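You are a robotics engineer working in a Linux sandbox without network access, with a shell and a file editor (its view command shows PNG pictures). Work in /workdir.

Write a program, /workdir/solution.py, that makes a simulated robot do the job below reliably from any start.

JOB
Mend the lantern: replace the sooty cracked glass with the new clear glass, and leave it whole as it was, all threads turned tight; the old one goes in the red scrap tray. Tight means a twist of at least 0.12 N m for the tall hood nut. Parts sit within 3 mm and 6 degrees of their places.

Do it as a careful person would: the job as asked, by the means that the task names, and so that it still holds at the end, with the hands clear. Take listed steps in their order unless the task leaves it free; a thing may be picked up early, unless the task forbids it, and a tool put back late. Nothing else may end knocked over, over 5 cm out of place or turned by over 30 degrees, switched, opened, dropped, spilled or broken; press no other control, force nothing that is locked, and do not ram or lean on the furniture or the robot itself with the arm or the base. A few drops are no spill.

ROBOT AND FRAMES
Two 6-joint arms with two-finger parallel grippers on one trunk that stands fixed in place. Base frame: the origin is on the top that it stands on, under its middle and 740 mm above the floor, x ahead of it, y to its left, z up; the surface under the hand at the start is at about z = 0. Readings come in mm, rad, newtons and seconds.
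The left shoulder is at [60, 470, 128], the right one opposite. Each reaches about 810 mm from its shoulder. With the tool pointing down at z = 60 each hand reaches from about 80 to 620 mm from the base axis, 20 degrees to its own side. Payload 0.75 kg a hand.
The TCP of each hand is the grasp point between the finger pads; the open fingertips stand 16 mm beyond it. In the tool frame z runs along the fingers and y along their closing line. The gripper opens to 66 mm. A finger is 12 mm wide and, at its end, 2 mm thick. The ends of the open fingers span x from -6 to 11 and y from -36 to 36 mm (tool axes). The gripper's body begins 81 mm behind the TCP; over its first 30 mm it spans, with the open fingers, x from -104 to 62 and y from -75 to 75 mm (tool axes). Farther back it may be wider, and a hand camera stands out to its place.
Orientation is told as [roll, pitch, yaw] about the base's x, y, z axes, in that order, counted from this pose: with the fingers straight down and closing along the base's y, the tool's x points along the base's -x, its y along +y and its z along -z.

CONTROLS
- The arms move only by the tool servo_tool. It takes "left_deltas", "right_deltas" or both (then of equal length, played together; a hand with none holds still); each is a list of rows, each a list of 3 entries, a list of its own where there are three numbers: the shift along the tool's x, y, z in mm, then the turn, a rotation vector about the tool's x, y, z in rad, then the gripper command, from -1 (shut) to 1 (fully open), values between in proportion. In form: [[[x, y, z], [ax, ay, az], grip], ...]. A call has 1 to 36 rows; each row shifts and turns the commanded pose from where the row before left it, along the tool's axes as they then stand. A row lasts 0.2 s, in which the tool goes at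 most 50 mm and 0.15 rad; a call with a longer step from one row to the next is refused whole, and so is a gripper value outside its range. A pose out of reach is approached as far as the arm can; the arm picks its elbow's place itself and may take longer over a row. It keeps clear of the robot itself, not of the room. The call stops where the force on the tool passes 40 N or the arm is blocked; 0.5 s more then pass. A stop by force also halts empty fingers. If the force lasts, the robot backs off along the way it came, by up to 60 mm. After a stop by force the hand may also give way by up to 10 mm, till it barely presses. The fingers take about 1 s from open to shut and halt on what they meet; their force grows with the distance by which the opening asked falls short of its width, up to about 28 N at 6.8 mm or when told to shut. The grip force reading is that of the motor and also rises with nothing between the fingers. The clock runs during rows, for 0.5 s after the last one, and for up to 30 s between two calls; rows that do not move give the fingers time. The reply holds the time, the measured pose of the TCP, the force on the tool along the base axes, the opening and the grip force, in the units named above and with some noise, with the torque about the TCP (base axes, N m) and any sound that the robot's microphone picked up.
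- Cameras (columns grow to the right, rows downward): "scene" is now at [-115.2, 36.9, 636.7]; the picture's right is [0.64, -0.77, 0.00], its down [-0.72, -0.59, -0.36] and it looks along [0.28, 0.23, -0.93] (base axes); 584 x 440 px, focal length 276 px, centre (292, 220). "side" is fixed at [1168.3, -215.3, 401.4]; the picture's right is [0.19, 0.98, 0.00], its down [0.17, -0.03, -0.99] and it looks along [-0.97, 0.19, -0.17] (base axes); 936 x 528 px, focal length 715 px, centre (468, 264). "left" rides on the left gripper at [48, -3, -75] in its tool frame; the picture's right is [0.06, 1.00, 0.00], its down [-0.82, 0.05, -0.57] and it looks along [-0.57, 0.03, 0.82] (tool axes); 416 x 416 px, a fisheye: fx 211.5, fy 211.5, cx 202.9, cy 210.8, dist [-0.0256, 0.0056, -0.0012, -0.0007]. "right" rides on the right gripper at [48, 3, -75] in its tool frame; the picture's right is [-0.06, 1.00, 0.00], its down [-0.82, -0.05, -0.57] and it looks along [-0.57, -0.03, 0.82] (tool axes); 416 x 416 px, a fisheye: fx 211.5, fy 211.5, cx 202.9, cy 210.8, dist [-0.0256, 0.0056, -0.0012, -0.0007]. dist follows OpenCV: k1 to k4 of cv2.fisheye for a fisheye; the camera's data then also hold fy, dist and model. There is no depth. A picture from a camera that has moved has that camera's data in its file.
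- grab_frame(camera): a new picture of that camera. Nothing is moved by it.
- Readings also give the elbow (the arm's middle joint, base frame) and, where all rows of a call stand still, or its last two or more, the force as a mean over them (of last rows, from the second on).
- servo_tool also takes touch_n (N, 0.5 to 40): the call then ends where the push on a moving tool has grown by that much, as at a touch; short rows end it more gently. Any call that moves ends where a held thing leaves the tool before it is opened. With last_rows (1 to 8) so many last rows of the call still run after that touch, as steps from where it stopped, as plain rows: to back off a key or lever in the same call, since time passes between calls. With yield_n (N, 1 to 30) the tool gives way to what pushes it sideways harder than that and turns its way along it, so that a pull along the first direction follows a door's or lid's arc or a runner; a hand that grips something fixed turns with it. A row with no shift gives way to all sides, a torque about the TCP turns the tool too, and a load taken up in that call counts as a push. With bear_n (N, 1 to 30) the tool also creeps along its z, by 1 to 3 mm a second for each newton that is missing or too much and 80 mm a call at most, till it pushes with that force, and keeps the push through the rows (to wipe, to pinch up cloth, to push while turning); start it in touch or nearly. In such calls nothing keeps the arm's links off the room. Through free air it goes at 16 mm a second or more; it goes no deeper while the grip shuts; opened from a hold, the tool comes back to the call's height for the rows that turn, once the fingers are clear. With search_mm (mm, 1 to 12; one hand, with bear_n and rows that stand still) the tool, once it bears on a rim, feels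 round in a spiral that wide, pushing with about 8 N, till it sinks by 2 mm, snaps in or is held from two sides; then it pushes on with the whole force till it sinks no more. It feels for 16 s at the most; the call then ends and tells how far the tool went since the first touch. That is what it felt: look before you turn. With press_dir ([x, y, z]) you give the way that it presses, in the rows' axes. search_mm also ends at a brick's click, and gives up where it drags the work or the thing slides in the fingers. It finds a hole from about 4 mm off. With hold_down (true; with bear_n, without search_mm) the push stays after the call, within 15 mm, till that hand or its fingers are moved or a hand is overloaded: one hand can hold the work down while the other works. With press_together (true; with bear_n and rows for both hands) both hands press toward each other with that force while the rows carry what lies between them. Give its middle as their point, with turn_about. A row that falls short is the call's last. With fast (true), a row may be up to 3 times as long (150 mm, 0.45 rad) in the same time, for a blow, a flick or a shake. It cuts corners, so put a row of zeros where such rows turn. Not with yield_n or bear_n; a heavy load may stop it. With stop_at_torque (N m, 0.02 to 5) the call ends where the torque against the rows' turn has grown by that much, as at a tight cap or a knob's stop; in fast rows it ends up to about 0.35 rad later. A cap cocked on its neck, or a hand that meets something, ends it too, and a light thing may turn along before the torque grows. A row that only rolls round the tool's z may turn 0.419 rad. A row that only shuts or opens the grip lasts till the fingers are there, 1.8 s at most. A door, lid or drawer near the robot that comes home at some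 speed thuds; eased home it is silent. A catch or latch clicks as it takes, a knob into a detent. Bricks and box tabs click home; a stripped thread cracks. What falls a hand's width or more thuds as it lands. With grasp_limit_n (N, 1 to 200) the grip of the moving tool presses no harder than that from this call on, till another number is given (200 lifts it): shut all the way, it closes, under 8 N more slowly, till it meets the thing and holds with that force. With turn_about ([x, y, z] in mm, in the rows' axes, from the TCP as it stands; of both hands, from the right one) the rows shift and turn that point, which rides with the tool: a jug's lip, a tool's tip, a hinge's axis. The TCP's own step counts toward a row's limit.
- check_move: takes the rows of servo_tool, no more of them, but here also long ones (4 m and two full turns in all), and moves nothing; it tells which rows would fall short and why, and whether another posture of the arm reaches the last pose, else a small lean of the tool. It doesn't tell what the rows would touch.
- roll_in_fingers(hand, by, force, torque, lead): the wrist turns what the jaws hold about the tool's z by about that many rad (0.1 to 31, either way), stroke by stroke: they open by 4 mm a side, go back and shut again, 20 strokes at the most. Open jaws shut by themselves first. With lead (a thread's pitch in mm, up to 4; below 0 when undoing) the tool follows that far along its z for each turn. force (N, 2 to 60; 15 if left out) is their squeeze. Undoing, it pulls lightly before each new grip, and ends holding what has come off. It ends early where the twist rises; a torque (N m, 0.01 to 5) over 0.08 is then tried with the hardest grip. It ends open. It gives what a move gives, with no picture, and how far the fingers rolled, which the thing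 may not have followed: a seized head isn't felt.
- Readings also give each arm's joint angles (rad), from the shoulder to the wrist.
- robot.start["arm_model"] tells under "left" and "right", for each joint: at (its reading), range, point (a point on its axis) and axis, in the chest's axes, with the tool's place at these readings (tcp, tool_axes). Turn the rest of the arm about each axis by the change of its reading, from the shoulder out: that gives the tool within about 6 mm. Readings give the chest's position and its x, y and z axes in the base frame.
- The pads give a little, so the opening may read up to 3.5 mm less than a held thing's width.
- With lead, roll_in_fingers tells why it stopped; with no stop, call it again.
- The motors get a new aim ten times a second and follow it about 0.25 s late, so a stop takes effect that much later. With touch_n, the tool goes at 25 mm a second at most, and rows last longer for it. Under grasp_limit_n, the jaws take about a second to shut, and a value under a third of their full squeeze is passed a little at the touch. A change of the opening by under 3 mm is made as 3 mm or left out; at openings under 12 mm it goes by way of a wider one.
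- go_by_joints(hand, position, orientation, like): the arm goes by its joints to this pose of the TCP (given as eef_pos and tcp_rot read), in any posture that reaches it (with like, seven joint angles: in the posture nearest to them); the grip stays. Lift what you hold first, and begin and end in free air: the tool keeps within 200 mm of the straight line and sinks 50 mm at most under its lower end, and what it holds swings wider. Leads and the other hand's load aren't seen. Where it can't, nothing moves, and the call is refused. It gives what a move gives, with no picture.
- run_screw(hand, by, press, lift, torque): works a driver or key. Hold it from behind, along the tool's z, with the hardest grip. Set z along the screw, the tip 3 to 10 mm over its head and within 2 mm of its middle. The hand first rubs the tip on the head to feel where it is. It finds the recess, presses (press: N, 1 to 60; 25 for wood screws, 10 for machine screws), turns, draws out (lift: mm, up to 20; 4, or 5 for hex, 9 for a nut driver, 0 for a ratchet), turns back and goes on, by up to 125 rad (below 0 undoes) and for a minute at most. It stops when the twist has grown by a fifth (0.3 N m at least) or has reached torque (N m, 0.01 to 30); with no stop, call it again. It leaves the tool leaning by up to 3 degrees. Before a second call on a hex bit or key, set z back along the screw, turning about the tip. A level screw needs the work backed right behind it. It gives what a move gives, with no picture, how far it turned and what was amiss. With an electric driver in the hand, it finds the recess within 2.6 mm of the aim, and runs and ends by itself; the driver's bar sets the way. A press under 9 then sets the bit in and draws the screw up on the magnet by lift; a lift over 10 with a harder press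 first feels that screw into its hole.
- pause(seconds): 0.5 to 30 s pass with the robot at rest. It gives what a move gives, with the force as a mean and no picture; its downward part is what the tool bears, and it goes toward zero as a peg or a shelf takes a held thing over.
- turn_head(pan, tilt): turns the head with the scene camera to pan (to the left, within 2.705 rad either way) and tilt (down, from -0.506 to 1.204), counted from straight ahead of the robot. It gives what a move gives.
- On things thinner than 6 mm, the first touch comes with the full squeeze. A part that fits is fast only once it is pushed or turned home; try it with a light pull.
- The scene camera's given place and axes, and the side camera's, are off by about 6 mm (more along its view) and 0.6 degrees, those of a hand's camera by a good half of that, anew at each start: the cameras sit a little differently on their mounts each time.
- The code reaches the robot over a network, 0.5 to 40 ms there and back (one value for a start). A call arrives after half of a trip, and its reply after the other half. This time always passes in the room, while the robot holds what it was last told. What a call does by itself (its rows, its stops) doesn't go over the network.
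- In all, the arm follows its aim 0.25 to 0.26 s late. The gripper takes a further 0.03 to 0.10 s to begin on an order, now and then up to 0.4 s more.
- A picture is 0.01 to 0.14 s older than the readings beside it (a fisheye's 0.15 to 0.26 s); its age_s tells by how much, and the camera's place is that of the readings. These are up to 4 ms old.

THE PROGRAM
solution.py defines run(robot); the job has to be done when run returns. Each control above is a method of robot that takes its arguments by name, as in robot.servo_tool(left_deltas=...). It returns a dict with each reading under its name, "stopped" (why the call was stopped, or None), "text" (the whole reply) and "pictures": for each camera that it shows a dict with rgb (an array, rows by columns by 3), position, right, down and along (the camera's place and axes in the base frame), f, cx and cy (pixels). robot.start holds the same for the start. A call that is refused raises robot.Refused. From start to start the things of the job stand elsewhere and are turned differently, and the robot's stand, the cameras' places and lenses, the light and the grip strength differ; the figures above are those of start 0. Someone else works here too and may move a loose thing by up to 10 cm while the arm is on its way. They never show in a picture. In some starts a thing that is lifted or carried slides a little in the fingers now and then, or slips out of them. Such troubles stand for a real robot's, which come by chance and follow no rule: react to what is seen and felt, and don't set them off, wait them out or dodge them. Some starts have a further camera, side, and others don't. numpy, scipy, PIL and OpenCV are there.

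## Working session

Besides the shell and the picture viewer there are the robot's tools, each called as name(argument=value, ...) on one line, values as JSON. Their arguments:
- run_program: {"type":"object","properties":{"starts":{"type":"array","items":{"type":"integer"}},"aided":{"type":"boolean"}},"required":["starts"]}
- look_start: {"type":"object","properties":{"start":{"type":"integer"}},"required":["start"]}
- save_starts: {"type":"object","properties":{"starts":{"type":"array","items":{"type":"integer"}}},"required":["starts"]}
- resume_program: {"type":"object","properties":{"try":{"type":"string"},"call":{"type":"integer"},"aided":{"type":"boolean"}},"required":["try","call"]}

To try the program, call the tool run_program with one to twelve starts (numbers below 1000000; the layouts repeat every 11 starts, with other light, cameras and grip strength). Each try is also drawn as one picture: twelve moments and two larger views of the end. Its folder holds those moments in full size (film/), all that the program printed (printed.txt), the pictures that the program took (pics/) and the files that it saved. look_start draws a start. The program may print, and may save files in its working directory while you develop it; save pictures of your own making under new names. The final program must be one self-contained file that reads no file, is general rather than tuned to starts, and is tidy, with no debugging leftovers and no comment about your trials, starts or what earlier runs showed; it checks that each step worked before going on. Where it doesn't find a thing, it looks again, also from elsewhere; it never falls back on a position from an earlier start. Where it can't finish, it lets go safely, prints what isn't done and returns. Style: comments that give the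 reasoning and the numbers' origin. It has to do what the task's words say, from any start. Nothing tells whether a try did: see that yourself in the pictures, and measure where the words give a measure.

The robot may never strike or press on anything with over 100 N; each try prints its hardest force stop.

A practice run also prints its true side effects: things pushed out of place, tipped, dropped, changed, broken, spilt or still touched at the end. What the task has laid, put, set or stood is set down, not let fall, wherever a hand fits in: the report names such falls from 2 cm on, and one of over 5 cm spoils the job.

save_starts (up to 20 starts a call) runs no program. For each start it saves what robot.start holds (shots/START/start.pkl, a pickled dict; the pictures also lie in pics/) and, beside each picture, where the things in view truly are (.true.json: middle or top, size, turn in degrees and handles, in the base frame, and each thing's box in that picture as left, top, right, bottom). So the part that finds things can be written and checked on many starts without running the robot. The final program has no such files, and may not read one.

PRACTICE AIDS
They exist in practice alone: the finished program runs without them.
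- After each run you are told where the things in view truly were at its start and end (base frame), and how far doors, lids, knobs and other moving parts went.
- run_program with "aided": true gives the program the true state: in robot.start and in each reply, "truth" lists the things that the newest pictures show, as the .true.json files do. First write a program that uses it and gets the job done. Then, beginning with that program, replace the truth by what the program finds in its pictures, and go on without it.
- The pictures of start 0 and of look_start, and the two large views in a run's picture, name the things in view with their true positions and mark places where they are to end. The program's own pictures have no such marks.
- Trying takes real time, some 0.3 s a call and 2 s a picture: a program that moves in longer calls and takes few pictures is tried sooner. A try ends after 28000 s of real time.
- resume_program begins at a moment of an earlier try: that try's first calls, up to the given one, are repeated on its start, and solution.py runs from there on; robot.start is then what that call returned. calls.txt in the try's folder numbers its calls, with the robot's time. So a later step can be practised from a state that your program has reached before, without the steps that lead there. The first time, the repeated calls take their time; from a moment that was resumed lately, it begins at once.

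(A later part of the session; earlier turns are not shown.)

```bash
cd /workdir; sed -n 381,701p src/60_job.py; cat dev/harness.py dev/all.py dev/build.sh
```

```text
            return moved(self.place_at(thing, goal) @ pose(R=rot_z(turn - arm.turn)) @ inv(arm.grasp), [*aside, height])

        if isinstance(goal, Thing) and not any(self.sight_past(arm, goal, lambda: tool(top + 3)) for _ in range(4)):
            return None
        self.room.travel(arm, tool(top))
        if not guided:
            self.look(arm)
        if top > entry + 16:
            arm.settle(tool(top), within=1.0, heights=4.0)
            arm.go(tool(entry + 12), 6.0)
            if guided:
                self.spot(arm, goal)
        bottom = apply(arm.grasp, (0, 0, -kind.height))
        height = arm.lower(tool(0.0), bottom, entry, 0.3 if guided else 2.0, STUD_X * bool(guided and kind.period))
        status(arm, 'lowered %.1f' % height)  #D
        return height

    def leave(self, arm, goal):
        """Set what the hand holds down at a goal and let go.  Gives whether it went down all the way."""
        thing, kind, guided = arm.load, arm.load.kind, goal is self.lantern
        for attempt in range(7 if guided else 2):
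            efforts = self.efforts(arm, thing, self.place_at(thing, goal), guided, arm.lean_out)
            height = self.offer(arm, goal, arm.turn if guided and kind.period else TURNS[efforts.argmin()], attempt)
            if height is None:
                break
            if height < (2.0 if guided else 6.0):       # away from the lantern the arm's heights are good to 3 mm
                self.release(arm, goal)
                self.withdraw(arm, kind)
                if self.spot(arm, thing) is None:
                    self.find(arm, thing)
                note('left', thing.name, thing.pose[:3, 3], thing.rise, truth(thing), truth(self.lantern))  #D
                return True
            arm.go(moved(arm.tool, (self.lift(kind, guided) - height) * UP), 4.0)
        return False

    def park(self, arm, place=None):
        """Set what the hand holds down on the table."""
        for _ in range(3):
            place = self.parking(arm, arm.load) if place is None else place
            if self.leave(arm, place):
                return
            self.room.bare &= norm(self.room.grid - place) > 50         # something lies there after all
            place = None
        raise Trouble("the %s cannot be set down" % arm.load.name)

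    def sight_past(self, arm, goal, over):
        """Look at a goal past what the hand holds, from beside the tool pose over().  Gives whether it is still there."""
        shift = np.array(ASIDE[arm.load.kind] if goal is self.lantern else (0, 70, 0))
        views = [moved(over(), over()[:3, :3] @ (shift * [1, s, 1]) * [1, 1, 0]) for s in (1, -1)]
        views = [T for T in views if arm.reaches(T)] or [over()]
        gaps = self.room.gaps(arm, [arm.cal.readings_for(T) for T in views], self.assembly())
        self.room.travel(arm, views[np.argmax(np.minimum(gaps, 50) - [0.01 * arm.distance(T[:3, 3]) for T in views])])
        off = self.spot(arm, goal)
        if off is None:
            self.find(arm, goal)
        return off is not None and off < 8

    def bring(self, thing, goal=None):
        """Take a thing to the lantern, to the tray, or (with no goal) to a free place on the table."""
        for _ in range(10):
            if self.arrived(thing, goal):
                return
            arm, stop = self.choose_arm(thing, goal) if goal else (self.main, self.parking(self.main, thing))
            note('bring', thing.name, arm.side, getattr(stop, 'name', stop))  #D
            if not arm.calibrated:
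                self.calibrate(arm, min((self.tray, self.board), key=lambda mark: arm.distance(mark.pose[:3, 3])))
            if stop is self.tray:
                self.find(arm, stop)
            self.find(arm, thing)
            if self.take(arm, thing, stop):
                if not isinstance(stop, Thing):
                    self.park(arm, stop)
                elif not self.leave(arm, stop):         # a new grip may do better
                    self.park(arm)
        raise Trouble("the %s does not get to its place" % thing.name)

    def choose_arm(self, thing, goal):
        """The arm for a thing's next move, and where it takes it: to the goal, or to where the other arm takes over."""
        efforts = [self.best_grip(arm, thing, goal)[0] + 2 * (not arm.calibrated) for arm in self.arms]
        if min(efforts) < np.inf:
            return self.arms[int(np.argmin(efforts))], goal
        giver = min(self.arms, key=lambda arm: arm.distance(thing.pose[:3, 3]))
        stop = self.handover(thing, goal, giver)
        if stop is None:
            raise Trouble("no way is found to get the %s to the %s" % (thing.name, goal.name))
        return giver, stop

    def arrived(self, thing, goal):
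        """Whether a thing was last seen at its goal: within the job's 3 mm and 6 degrees, or clear of the tray's walls."""
        if goal is None or thing.mounted != (goal is self.lantern):
            return goal is None and not thing.mounted
        off = apply(inv(self.place_at(thing, goal)), thing.pose[:3, 3])
        if goal is self.tray:
            return np.all(np.abs(off) < [34, 24, 8]) and tilt_of(thing.pose) < 0.1
        return norm(off) < 2.8 and tilt_of(thing.pose) < 0.08 and abs(goal.pose[2, 3] - TANK.height) < 4

    def recover(self):
        """Find again what has slipped out of a hand: on its place on the lantern, or else on the table."""
        arm = next(arm for arm in self.arms if arm.load)
        thing, last = arm.load, arm.tool @ arm.grasp
        note('SLIP', thing.name, last[:3, 3])  #D
        arm.load = None
        arm.go(moved(arm.tool, 30 * UP), 6.0)       # before they open: the shut fingers may be inside a tube
        arm.open_to(thing.kind.opening)
        slot = self.place_at(thing, self.lantern)
        if norm(last[:2, 3] - slot[:2, 3]) < 25:
            thing.pose, thing.mounted, thing.doubt, thing.rise = slot, True, 5.0, THREAD * (thing.kind is NUT)
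            try:
                return self.find(arm, thing)
            except Trouble:
                pass
        thing.rest = thing.kind.height
        thing.pose, thing.mounted, thing.doubt = upright(last[:2, 3], thing.rest, yaw_of(last)), False, 30.0
        self.find(arm, thing)
        note('found', thing.name, thing.pose[:3, 3], truth(thing))  #D

    # -- the nuts.  The wrist turns them in strokes; a roll above 0 turns a nut down.

    def sweep(self, arm, nut):
        """The least and the greatest yaw between which the hand can turn freely over a nut."""
        p = self.place_at(nut, self.lantern)[:3, 3] + NUT.grip_z * UP
        yaws = arm.azimuth(p) + np.linspace(-2.7, 2.7, 37)      # the wrist's range, less its reading's error
        free = self.room.gaps(arm, [arm.cal.readings_for(pointing_down(p, yaw)) for yaw in yaws], self.assembly() + [nut]) > 15
        runs = [[yaw for yaw, _ in run] for clear, run in itertools.groupby(zip(yaws, free), key=lambda pair: pair[1]) if clear]
        longest = max(runs, key=len, default=[])
        if len(longest) < 6:
            raise Trouble("there is no room to turn the " + nut.name)
        return longest[0], longest[-1]

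    def grip_nut(self, arm, nut, way, squeeze):
        """Shut the fingers squarely on a nut on its stud, for a stroke down (way 1) or up (-1).  Gives the stroke's angle."""
        def grip():
            return pointing_down(nut.pose[:3, 3] + NUT.grip_z * UP, yaws[way > 0])

        for _ in range(6):
            if arm.grip == -1:          # still shut on it from the last stroke
                yaws = self.sweep(arm, nut)
                arm.open_to(NUT.opening)
                arm.roll(arm.links.sign * (arm.cal.readings_for(grip())[5] - arm.q[5]))
            else:
                self.find(arm, nut)
                yaws = self.sweep(arm, nut)
                if not self.reach_round(arm, nut, grip):
                    continue
            # A few newtons sideways shift the whole lantern, so every stroke starts from a new look.
            if self.spot(arm, nut) is not None and norm(arm.miss(grip(), PADS[:3, 3])[0][:2]) < 6:
                arm.settle(grip(), PADS[:3, 3], 0.45)
                miss = norm(arm.miss(grip(), PADS[:3, 3])[0][:2])  #D
                arm.shut(squeeze)
                note('gripped', nut.name, 'miss', miss, 'rise', nut.rise, 'w', arm.width, truth(nut), truth(self.lantern))  #D
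                if abs(arm.width - NUT.width) < 4:
                    return yaws[1] - yaws[0]
            self.withdraw(arm, NUT)
        raise Trouble("the %s cannot be gripped" % nut.name)

    def held_rise(self, arm):
        """How far the nut in the hand is over its seat, by a new picture in which the lantern may be tipped."""
        picture = self.look(arm)
        fit = locate(picture, self.shape_of(self.lantern), self.lantern.pose, LEANING, offsets(8.0, 1.0, (0.0, 2.0, 4.0)), WIDE)
        lantern = fit.place if fit.support > 0.5 else self.lantern.pose
        rise = (inv(lantern @ arm.load.slot(0.0)) @ arm.tool @ arm.grasp)[2, 3]
        note('held rise', rise, fit.support, fit.seen, fit.place[2, 3], np.degrees(tilt_of(fit.place)), truth(arm.load))  #D
        return rise

    def comes_away(self, arm):
        """Try the nut in the hand with a light pull.  One that is fast is left on its stud, still gripped.

        A free nut rises from the hood as far as the hand does.  On a fast one the fingers slide, or the lantern tips.
        """
        nut, before, z = arm.load, self.held_rise(arm), arm.tool[2, 3]
        for _ in range(4):
            if arm.tool[2, 3] < z + 4.5:
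                arm.go(moved(arm.tool, (z + 6.0 - arm.tool[2, 3]) * UP), 2.0)
        lifted = arm.tool[2, 3] - z
        if self.held_rise(arm) - before > lifted / 2:
            return True
        arm.go(moved(arm.tool, -lifted * UP), 2.0)
        self.release(arm, self.lantern)
        nut.rise, nut.doubt = before, 0.0
        nut.pose = self.lantern.pose @ nut.slot()
        return False

    def hold_nut(self, arm, nut):
        """Count the gripped nut as being in the hand."""
        arm.turn, arm.lean_out = wrap(yaw_of(arm.tool @ pose(R=FINGERS_DOWN)) - yaw_of(nut.pose)), 0.0
        self.hold(arm, nut)

    def take_off(self, nut):
        """Turn a nut off its stud and stand it on the table."""
        arm, turned = self.main, 0.0
        if nut.mounted and nut.rise < 1.5:
            # A tight nut lets go within 0.7 rad.  Pressed down meanwhile, the lantern does not turn along.
            self.grip_nut(arm, nut, -1, HARDEST)
            arm.roll(-0.7, 0.1, bear_n=6)
            status(arm, 'broke')  #D
        while nut.mounted:
            angle = self.grip_nut(arm, nut, -1, NUT.squeeze)
            arm.roll(-angle)
            turned += PITCH * angle / (2 * np.pi)
            # The fingers must not open on a free nut, so the pulls begin early: its rise is measured to about 0.3 mm.
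            if max(nut.rise + PITCH * angle / (2 * np.pi), turned - 1.0) > THREAD - 0.6:
                self.hold_nut(arm, nut)
                if self.comes_away(arm):
                    arm.go(moved(arm.tool, 12 * UP), 4.0)
                    self.park(arm)
                elif turned > 3 * THREAD:
                    raise Trouble("the %s does not come off" % nut.name)

    def set_on(self, nut):
        """Set a nut on its stud and give it a first stroke, till a pull shows that its thread has taken."""
        arm = self.main
        for attempt in range(12):
            if nut.mounted:             # it has slipped on to its stud
                angle = self.grip_nut(arm, nut, 1, NUT.squeeze)
                self.hold_nut(arm, nut)
            else:
                if not arm.load:
                    self.find(arm, nut)
                    if not self.take(arm, nut, self.lantern):
                        continue
                low, high = self.sweep(arm, nut)
                angle = high - low
                if self.offer(arm, self.lantern, high - yaw_of(self.lantern.pose), attempt) is None:
                    continue
            if self.held_rise(arm) < (THREAD + ENTRY[NUT]) / 2:         # else it stands on the stud's top
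                arm.roll(angle)
            if not self.comes_away(arm):
                return
            arm.go(moved(arm.tool, 6 * UP), 4.0)
            if attempt % 4 == 3:        # a new grip may do better
                self.park(arm)
        raise Trouble("the thread of the %s does not take" % nut.name)

    def tighten(self, nut):
        """Run a nut down and turn it tight.

        Its twist rises over the last radian.  At about 0.18 N m the lantern turns along on the table, which spares the
        thread.  A twist that the nut bears for some seconds is proof of its tightness, since it would give way else.
        """
        arm, idle, twists = self.main, [], []
        for _ in range(40):
            angle = self.grip_nut(arm, nut, 1, NUT.squeeze)
            if nut.rise > 1.6:          # a stroke's 0.7 mm, and twice the error of the measured rise
                if not arm.roll(angle, stop_at_torque=0.1):
                    idle.append(arm.steady_twist(3))
                continue
            arm.shut(HARDEST)
            friction = np.clip(np.median(idle or [0.03]), 0.0, 0.05)       # the wrist's own, as a free nut shows it
            while angle > 0.3:
                step = 0.05 if twists and twists[-1] > 0.05 else 0.3
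                arm.roll(step)
                angle -= step
                twists.append((arm.steady_twist() if arm.twisting > friction + 0.04 else arm.twisting) - friction)
                note('twist %.3f' % twists[-1], 'friction %.3f' % friction, step)  #D
                # Aim a quarter over what is asked; settle for less only when the lantern has begun to follow.
                if np.mean(twists[-3:]) > 1.25 * TIGHT or sum(t > 1.08 * TIGHT for t in twists) >= 7:
                    self.withdraw(arm, NUT)
                    self.find(arm, nut)
                    note('TIGHT', nut.name, nut.rise, truth(nut), truth(self.lantern))  #D
                    if nut.rise > 2.0:
                        raise Trouble("the %s has stuck above its seat" % nut.name)
                    return
            if sum(t > 0.7 * TIGHT for t in twists) > 20:
                break
        raise Trouble("the %s does not get tight" % nut.name)

    # -- the whole

    def steps(self):
        """What is to be done, in order.  A step that is begun again takes up from the state that it finds."""
        yield "find the things", self.survey
        yield "look the lantern over", lambda: self.calibrate(self.main, self.lantern)
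        for nut in self.nuts:
            yield "take off the " + nut.name, functools.partial(self.take_off, nut)
        for part in (self.hood, self.collar):
            yield "take off the " + part.name, functools.partial(self.bring, part)
        yield "put the old glass in the tray", functools.partial(self.bring, self.old, self.tray)
        for part in (self.new, self.collar, self.hood):
            yield "put on the " + part.name, functools.partial(self.bring, part, self.lantern)
        for nut in self.nuts:
            yield "put on the " + nut.name, functools.partial(self.set_on, nut)
            yield "tighten the " + nut.name, functools.partial(self.tighten, nut)
        yield "take the hands away", lambda: self.room.stow(self.main)

    def do(self, step):
        for _ in range(6):
            try:
                return step()
            except Slip:
                self.recover()
        raise Trouble("things keep slipping out of the fingers")

    def let_go(self):
        """Leave the work safely: what is held goes on the table, and the open hands draw back."""
        for arm in self.arms:
            with contextlib.suppress(Trouble, Slip, arm.robot.Refused):
                if arm.load:
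                    self.park(arm)
            with contextlib.suppress(Trouble, Slip, arm.robot.Refused):
                if arm.load:            # no free place is in reach: down where it is, till it bears
                    place = upright((arm.tool @ arm.grasp)[:2, 3], arm.load.kind.height, yaw_of(arm.tool @ arm.grasp))
                    arm.lower(place @ inv(arm.grasp), PADS[:3, 3], within=5.0)
            arm.load = None
            with contextlib.suppress(Trouble, arm.robot.Refused):
                if arm.grip == -1:
                    arm.open_to(min(arm.width + 12, 66))
                    arm.go(moved(arm.tool, 35 * UP), 6.0)
                self.room.stow(arm)


def run(robot):
    job = Job(robot)
    steps = list(job.steps())
    for i, (_, step) in enumerate(steps):
        try:
            job.do(step)
        except (Trouble, robot.Refused) as trouble:
            job.let_go()
            print("Stopped: %s.  Not done: %s." % (trouble, "; ".join(name for name, _ in steps[i:])))
            return
    print("The lantern is mended, both nuts are tight, and the old glass is in the tray.")
# development only: logs what the program sees and does
import pickle, time, traceback, re, os
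LOG=open('log.txt','w',buffering=1)
DEG=np.array([1,1,1,57.3,57.3,57.3])
NOW={'t':0,'call':0,'pic':0,'truth':{},'job':None}
def note(*a):
    with np.printoptions(precision=1,suppress=True,linewidth=200):
        print('[%d %.0fs p%d]'%(NOW['call'],NOW['t'],NOW['pic']),*[('%.2f'%x if isinstance(x,float) else x) for x in a],file=LOG)
class Spy:
    def __init__(s,r): s._r=r; s.start=r.start; s.Refused=r.Refused
    def __getattr__(s,n):
        f=getattr(s._r,n)
        def g(**k):
            L=f(**k)
            NOW['call']+=1
            if 'time_s' in L: NOW['t']=L['time_s']
            pass
            if L.get('truth') and n=='grab_frame': NOW['truth']=L['truth']
            if L.get('stopped'): note('STOP',n,{a:b for a,b in k.items() if 'deltas' not in a},L['stopped'][:150])
            extra=[l[:200] for l in L['text'].split('\n') if not l.startswith(('time_s','left_','right_','chest','head pan','taken','left joints','right joints','stopped','pictures','paused','waited'))]
            if extra and n not in('check_move','grab_frame','pause'): note('TEXT',n,extra)
            return L
        return g
NAMES={'lantern':'tank','tray':'red scrap','board':'board','old glass':'sooty','new glass':'new clear','collar':'collar','hood':'green hood'}
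def truth(th):
    name=NAMES.get(th.name,'nut')
    return ' '.join('T(%d,%d,%d y%d t%d)'%(*t['centre'][:2],t['foot_top_z'][1],t['yaw'],t.get('tilt',0)) for t in (NOW['truth'] or []) if name in t['name'] and 'centre' in t)
_look=Arm.look
def look(self,*a,**k):
    p=_look(self,*a,**k); NOW['pic']+=1;j=NOW['job']
    pickle.dump(dict(n=NOW['pic'],side=self.side,rgb=p.rgb.astype(np.uint8),clear=np.packbits(p.clear>0.5),pose=p.pose,mount=self.cal.mount(),q=self.q,width=self.width,truth=NOW['truth'],
        load=self.load and self.load.name,grasp=self.grasp,things={t.name:(t.pose,t.mounted,t.rise,t.rest) for t in j.room.things},t=NOW['t']),open('pic%03d.pkl'%NOW['pic'],'wb'))
    return p
Arm.look=look
def status(a,tag=''):
    T=a.tool; s=a.side
    note(tag,'p',T[:3,3],'tilt',np.degrees(T[:2,2]),'roll %.2f'%a.q[5],'F',a.force,'tw %.3f'%a.twisting,'w',a.width,a.reply[s+'_gripper_force'])
def save_state(j,i):
    arms=[{k:v for k,v in a.__dict__.items() if k not in('robot','links','cal','reply','load')}|{'load':a.load and a.load.name,'cal':{k:v for k,v in a.cal.__dict__.items() if k!='links'}} for a in j.arms]
    things=[{k:v for k,v in t.__dict__.items() if k!='kind'} for t in j.room.things]
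    pickle.dump(dict(arms=arms,things=things,fixed=j.room.fixed,bare=j.room.bare,main=j.main and j.main.side,call=NOW['call']),open('state%02d.pkl'%i,'wb'))
def load_state(j,path):
    d=pickle.load(open(path,'rb'))
    for t,x in zip(j.room.things,d['things']): t.__dict__.update(x)
    for a,x in zip(j.arms,d['arms']):
        a.cal.__dict__.update(x.pop('cal'));a.__dict__.update(x);a.load=a.load and [t for t in j.room.things if t.name==a.load][0]
        if a.side==d['main']: j.main=a
    j.room.fixed,j.room.bare=d['fixed'],d['bare'];NOW['call']=d['call']
def drive(robot,resume=None,last=99):
    """resume=(run dir, step)"""
    j=NOW['job']=Job(Spy(robot));t0=time.time()
    if resume: load_state(j,'/workdir/runs/%s/state%02d.pkl'%resume)
    try:
        for i,(name,step) in enumerate(j.steps()):
            if resume and i<resume[1]: continue
            save_state(j,i);note('STEP',i,name,'real %.0f cpu %.0f'%(time.time()-t0,time.process_time()))
            if i>last: break
            j.do(step)
        else: save_state(j,i+1);note('STEP',i+1,'END')
    except Exception as e:
        note(traceback.format_exc());print('failed',name,repr(e));j.let_go()
    return j
def run(robot): drive(robot)
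#!/bin/bash
# usage: build.sh [experiment.py]   (without: the final file, with the development lines taken out)
cd /workdir
if [ -n "$1" ]; then cat src/*.py dev/harness.py "$1" > solution.py; else cat src/*.py | grep -v '#D$' > solution.py; fi
python3 -m py_compile solution.py
```

```bash
cd /workdir/runs; for s in 33; do echo == $s; ls 017_start$s | grep -v '^pic[0-9]' | tr '\n' ' '; grep -n -E 'STEP|SLIP|found|STOP|TEXT|left |TIGHT|Trouble|held rise' 017_start$s/log.txt | cut -c1-220; done
```

```text
== 33
calls.txt film film.png log.txt pics printed.txt solution.py state00.pkl state01.pkl state02.pkl state03.pkl state04.pkl state05.pkl state06.pkl state07.pkl state08.pkl state09.pkl state10.pkl state11.pkl state12.pkl 1:[0 0s p0] STEP 0 find the things real 0 cpu 0
5:[10 11s p0] STEP 1 look the lantern over real 17 cpu 1
21:[29 46s p6] STEP 2 take off the first nut real 74 cpu 5
52:[114 158s p17] held rise 4.81 0.92 108 149.50 0.96 T(47,216,177 y-109 t1) T(-44,166,172 y-151 t0)
54:[117 160s p18] held rise 10.48 0.96 122 149.32 0.90 T(48,216,183 y-108 t1) T(-44,166,172 y-151 t0)
56:[125 174s p19] STOP servo_tool {} stopped in row 5 (left hand): the held thing left the tool; the commanded pose is now the measured one
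57:[125 174s p19] SLIP first nut [320.9 130.1  44.9]
59:[130 180s p20] found first nut [321.  129.4  28.8] T(319,131,30 y138 t0) T(-44,166,172 y-151 t0)
60:[130 180s p20] STEP 3 take off the second nut real 372 cpu 9
94:[219 301s p32] held rise 4.07 0.82 125 149.75 0.69 T(319,131,30 y138 t0) T(-47,169,177 y-164 t1)
96:[223 304s p33] held rise 9.67 0.80 127 149.79 0.63 T(319,131,30 y138 t0) T(-47,171,184 y-159 t6)
102:[244 330s p35] left second nut [149.5 119.   29.4] 0.00 T(319,131,30 y138 t0) T(147,120,30 y96 t0) T(-3,196,149 y-151 t0)
103:[244 330s p35] STEP 4 take off the hood real 719 cpu 14
104:[244 330s p35] bring hood left [200. 250.]
117:[277 367s p40] left hood [200.8 249.8  28.6] 0.00 T(198,251,29 y-65 t0) T(-3,196,149 y-151 t0)
118:[277 367s p40] STEP 5 take off the collar real 792 cpu 15
119:[277 367s p40] bring collar left [420.  90.]
132:[314 408s p45] left collar [419.   90.8  15.9] 0.00 T(417,93,19 y-60 t0) T(-3,196,149 y-151 t0)
133:[314 408s p45] STEP 6 put the old glass in the tray real 864 cpu 16
134:[314 408s p45] bring old glass left tray
150:[359 469s p52] left old glass [ 123.3 -121.3   71. ] 0.00 T(121,-120,74 y-77 t0) T(-3,196,149 y-151 t0)
151:[359 469s p52] STEP 7 put on the new glass real 971 cpu 18
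152:[359 469s p52] bring new glass left lantern
158:[367 493s p54] bring new glass left lantern
163:[374 503s p56] bring new glass left lantern
168:[381 513s p58] bring new glass left lantern
173:[388 523s p60] bring new glass left lantern
189:[430 576s p66] left new glass [  1.  193.1 135.8] 0.00 T(-2,195,136 y124 t0) T(-3,196,149 y-151 t0)
190:[430 576s p66] STEP 8 put on the collar real 1161 cpu 53
191:[430 576s p66] bring collar left lantern
204:[475 625s p71] left collar [  1.3 192.  155.3] -0.00 T(-2,194,155 y-151 t0) T(-3,196,149 y-151 t0)
205:[475 625s p71] STEP 9 put on the hood real 1253 cpu 54
206:[475 625s p71] bring hood left lantern
219:[517 668s p76] left hood [  0.7 191.4 168.7] 0.00 T(-2,193,168 y-151 t0) T(-3,195,149 y-151 t0)
220:[517 668s p76] STEP 10 put on the first nut real 1331 cpu 55
232:[551 707s p81] held rise 6.29 0.94 103 149.35 0.93 T(43,218,179 y-99 t6) T(147,120,30 y96 t0)
234:[553 708s p82] held rise 6.27 0.94 103 149.40 0.94 T(43,218,179 y-99 t6) T(147,120,30 y96 t0)
236:[557 712s p83] held rise 9.60 0.88 115 149.95 0.36 T(43,220,184 y-99 t6) T(147,120,30 y96 t0)
243:[577 728s p85] held rise 4.85 0.88 123 149.29 1.33 T(44,219,177 y-95 t0) T(147,120,30 y96 t0)
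245:[580 733s p86] held rise 4.00 0.86 128 149.66 0.43 T(44,220,176 y-44 t0) T(147,120,30 y96 t0)
247:[584 737s p87] held rise 4.01 0.87 132 149.66 0.32 T(43,221,176 y-43 t0) T(147,120,30 y96 t0)
248:[585 738s p87] STEP 11 tighten the first nut real 1492 cpu 57
323:[790 950s p95] TIGHT first nut 1.20 T(45,219,172 y-145 t0) T(147,120,30 y96 t0) T(-7,211,149 y-170 t0)
324:[790 950s p95] STEP 12 put on the second nut real 2077 cpu 60
330:[809 972s p98] STOP servo_tool {} stopped in row 7 (left hand): the held thing left the tool; the commanded pose is now the measured one
331:[809 972s p98] SLIP second nut [150.  118.4 215.7]
391:    raise Trouble("the %s is not to be found" % thing.name)
392:<run_path>.Trouble: the second nut is not to be found
```

```bash
cd /workdir/runs; sed -n '54,59p;324,380p' 017_start33/log.txt | cut -c1-200; cat 017_start33/printed.txt | tail -20; sed -n '805,812p' 017_start33/calls.txt | cut -c1-300
```

```text
[117 160s p18] held rise 10.48 0.96 122 149.32 0.90 T(48,216,183 y-108 t1) T(-44,166,172 y-151 t0)
[121 170s p19]   held first nut 0.96 53 [ 0.1  0.1 -0.1 -0.1 -0.1 -0. ] 21.30
[125 174s p19] STOP servo_tool {} stopped in row 5 (left hand): the held thing left the tool; the commanded pose is now the measured one
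[125 174s p19] SLIP first nut [320.9 130.1  44.9]
[130 180s p20] near first nut 0.95 75 [ 0.7  0.1 -1.2 -0.  -0.2  0. ] [321.  129.4  28.8]
[130 180s p20] found first nut [321.  129.4  28.8] T(319,131,30 y138 t0) T(-44,166,172 y-151 t0)
[790 950s p95] STEP 12 put on the second nut real 2077 cpu 60
[793 954s p96] near second nut 0.91 76 [-0.   0.3  0.2 -0.  -0.1 -0. ] [149.8 119.1  29.6]
[793 954s p96] grip second nut 0.18 0.00 0.00
[797 958s p97] near second nut 0.88 81 [ 0.  -0.1 -0.3  0.2  0.3 -0. ] [149.6 119.1  29.4]
[805 966s p97] shut p [149.1 119.9  30.5] tilt [0.1 0.3] roll 0.09 F [ 1.4 -5.8 -0.5] tw -0.003 w 20.90 8.40
[808 969s p98]   held second nut 0.90 52 [ 0.2 -0.2 -0.5 -0.1 -0.  -0. ] 20.90
[809 972s p98] STOP servo_tool {} stopped in row 7 (left hand): the held thing left the tool; the commanded pose is now the measured one
[809 972s p98] SLIP second nut [150.  118.4 215.7]
[814 978s p99] near second nut 0.43 75 [-1.3 -3.7 -0.7 -0.2 -0.   0. ] [146.2 118.8  29.3]
[814 978s p99] far second nut 0.51 74 1.00 [144.7 133.6  24.5] 7.18 T(45,219,172 y-145 t0) T(145,129,25 y41 t90)
[817 981s p100] near second nut 0.39 85 [ 0.7 -2.3 -0.2  0.  -0.   0. ] [148.  117.2  29.8]
[817 981s p100] far second nut 0.49 49 1.00 [141.2 140.   25.3] 17.27 T(45,219,172 y-145 t0) T(145,129,25 y41 t90)
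[820 985s p101] near second nut 0.45 62 [ 0.2  1.2 -0.3 -0.1 -0.  -0. ] [151.2 118.5  29.7]
[820 985s p101] far second nut 0.51 74 1.00 [146.6 132.4  23.1] 5.27 T(45,219,172 y-145 t0) T(145,129,25 y41 t90)
[823 993s p102] near second nut 0.50 74 [-3.6  6.4  0.4  0.1 -0.  -0. ] [155.3 123.5  30.4]
[823 993s p102] far second nut 0.52 62 1.00 [144.5 129.7  27.7] 1.22 T(45,219,172 y-145 t0) T(145,129,25 y41 t90)
[826 997s p103] near second nut 0.45 64 [-5.1  2.3 -0.8 -0.1  0.1 -0. ] [151.  124.   29.2]
[826 997s p103] far second nut 0.50 64 1.00 [144.9 130.6  26.2] 9.70 T(45,219,172 y-145 t0) T(145,129,25 y41 t90)
[829 1001s p104] near second nut 0.00 0 [-2. -5. -0.  0. -0.  0.] [144.7 119.1  30. ]
[829 1001s p104] far second nut 0.00 1 0.01 [169.8 171.1  30.4] 7.92 T(45,219,172 y-145 t0) T(145,129,25 y41 t90)
[832 1005s p105] near second nut 0.00 0 [-2. -5. -0. -0. -0. -0.] [144.7 119.1  30. ]
[832 1005s p105] far second nut 0.48 93 1.00 [61.4 94.2 28.5] 7.67 T(45,219,172 y-145 t0) T(145,129,25 y41 t90)
[835 1011s p106] near second nut 0.49 80 [-3.8  4.8 -0.1  0.2  0.1  0. ] [153.7 123.3  29.9]
[835 1011s p106] far second nut 0.48 73 1.00 [140.3 128.1  31.9] 7.01 T(45,219,172 y-145 t0) T(145,129,25 y41 t90)
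[835 1011s p106] Traceback (most recent call last):
  File "solution.py", line 1739, in do
    return step()
  File "solution.py", line 1674, in set_on
    if self.offer(arm, self.lantern, high - yaw_of(self.lantern.pose), attempt) is None:
       ~~~~~~~~~~^^^^^^^^^^^^^^^^^^^^^^^^^^^^^^^^^^^^^^^^^^^^^^^^^^^^^^^^^^^^^^
  File "solution.py", line 1454, in offer
    if isinstance(goal, Thing) and not any(self.sight_past(arm, goal, lambda: tool(top + 3)) for _ in range(4)):
                                       ~~~^^^^^^^^^^^^^^^^^^^^^^^^^^^^^^^^^^^^^^^^^^^^^^^^^^^^^^^^^^^^^^^^^^^^^
  File "solution.py", line 1454, in <genexpr>
    if isinstance(goal, Thing) and not any(self.sight_past(arm, goal, lambda: tool(top + 3)) for _ in range(4)):
                                           ~~~~~~~~~~~~~~~^^^^^^^^^^^^^^^^^^^^^^^^^^^^^^^^^^
  File "solution.py", line 1503, in sight_past
    self.room.travel(arm, views[np.argmax(np.minimum(gaps, 50) - [0.01 * arm.distance(T[:3, 3]) for T in views])])
    ~~~~~~~~~~~~~~~~^^^^^^^^^^^^^^^^^^^^^^^^^^^^^^^^^^^^^^^^^^^^^^^^^^^^^^^^^^^^^^^^^^^^^^^^^^^^^^^^^^^^^^^^^^^^^^
  File "solution.py", line 1042, in travel
    if not arm.follow(self.route(arm, goal)):
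           ~~~~~~~~~~^^^^^^^^^^^^^^^^^^^^^^^
  File "solution.py", line 752, in follow
    return self.send(commands + commands[-1:] * rest, **options)
           ~~~~~~~~~^^^^^^^^^^^^^^^^^^^^^^^^^^^^^^^^^^^^^^^^^^^^
  File "solution.py", line 736, in send
    stopped = self.run_rows(self.rows(commands), **options)
  File "solution.py", line 724, in run_rows
    self.take(self.robot.servo_tool(**{self.side + "_deltas": rows[i:i + 36]}, **options))
    ~~~~~~~~~^^^^^^^^^^^^^^^^^^^^^^^^^^^^^^^^^^^^^^^^^^^^^^^^^^^^^^^^^^^^^^^^^^^^^^^^^^^^^
  File "solution.py", line 690, in take
    raise Slip
<run_path>.Slip

During handling of the above exception, another exception occurred:

Traceback (most recent call last):
failed put on the second nut Trouble('the second nut is not to be found')
805 965.5 s servo_tool
806 968.0 s servo_tool
807 969.0 s pause
808 969.1 s grab_frame
809 971.8 s servo_tool
810 973.5 s servo_tool
811 974.6 s servo_tool
812 976.8 s servo_tool
```

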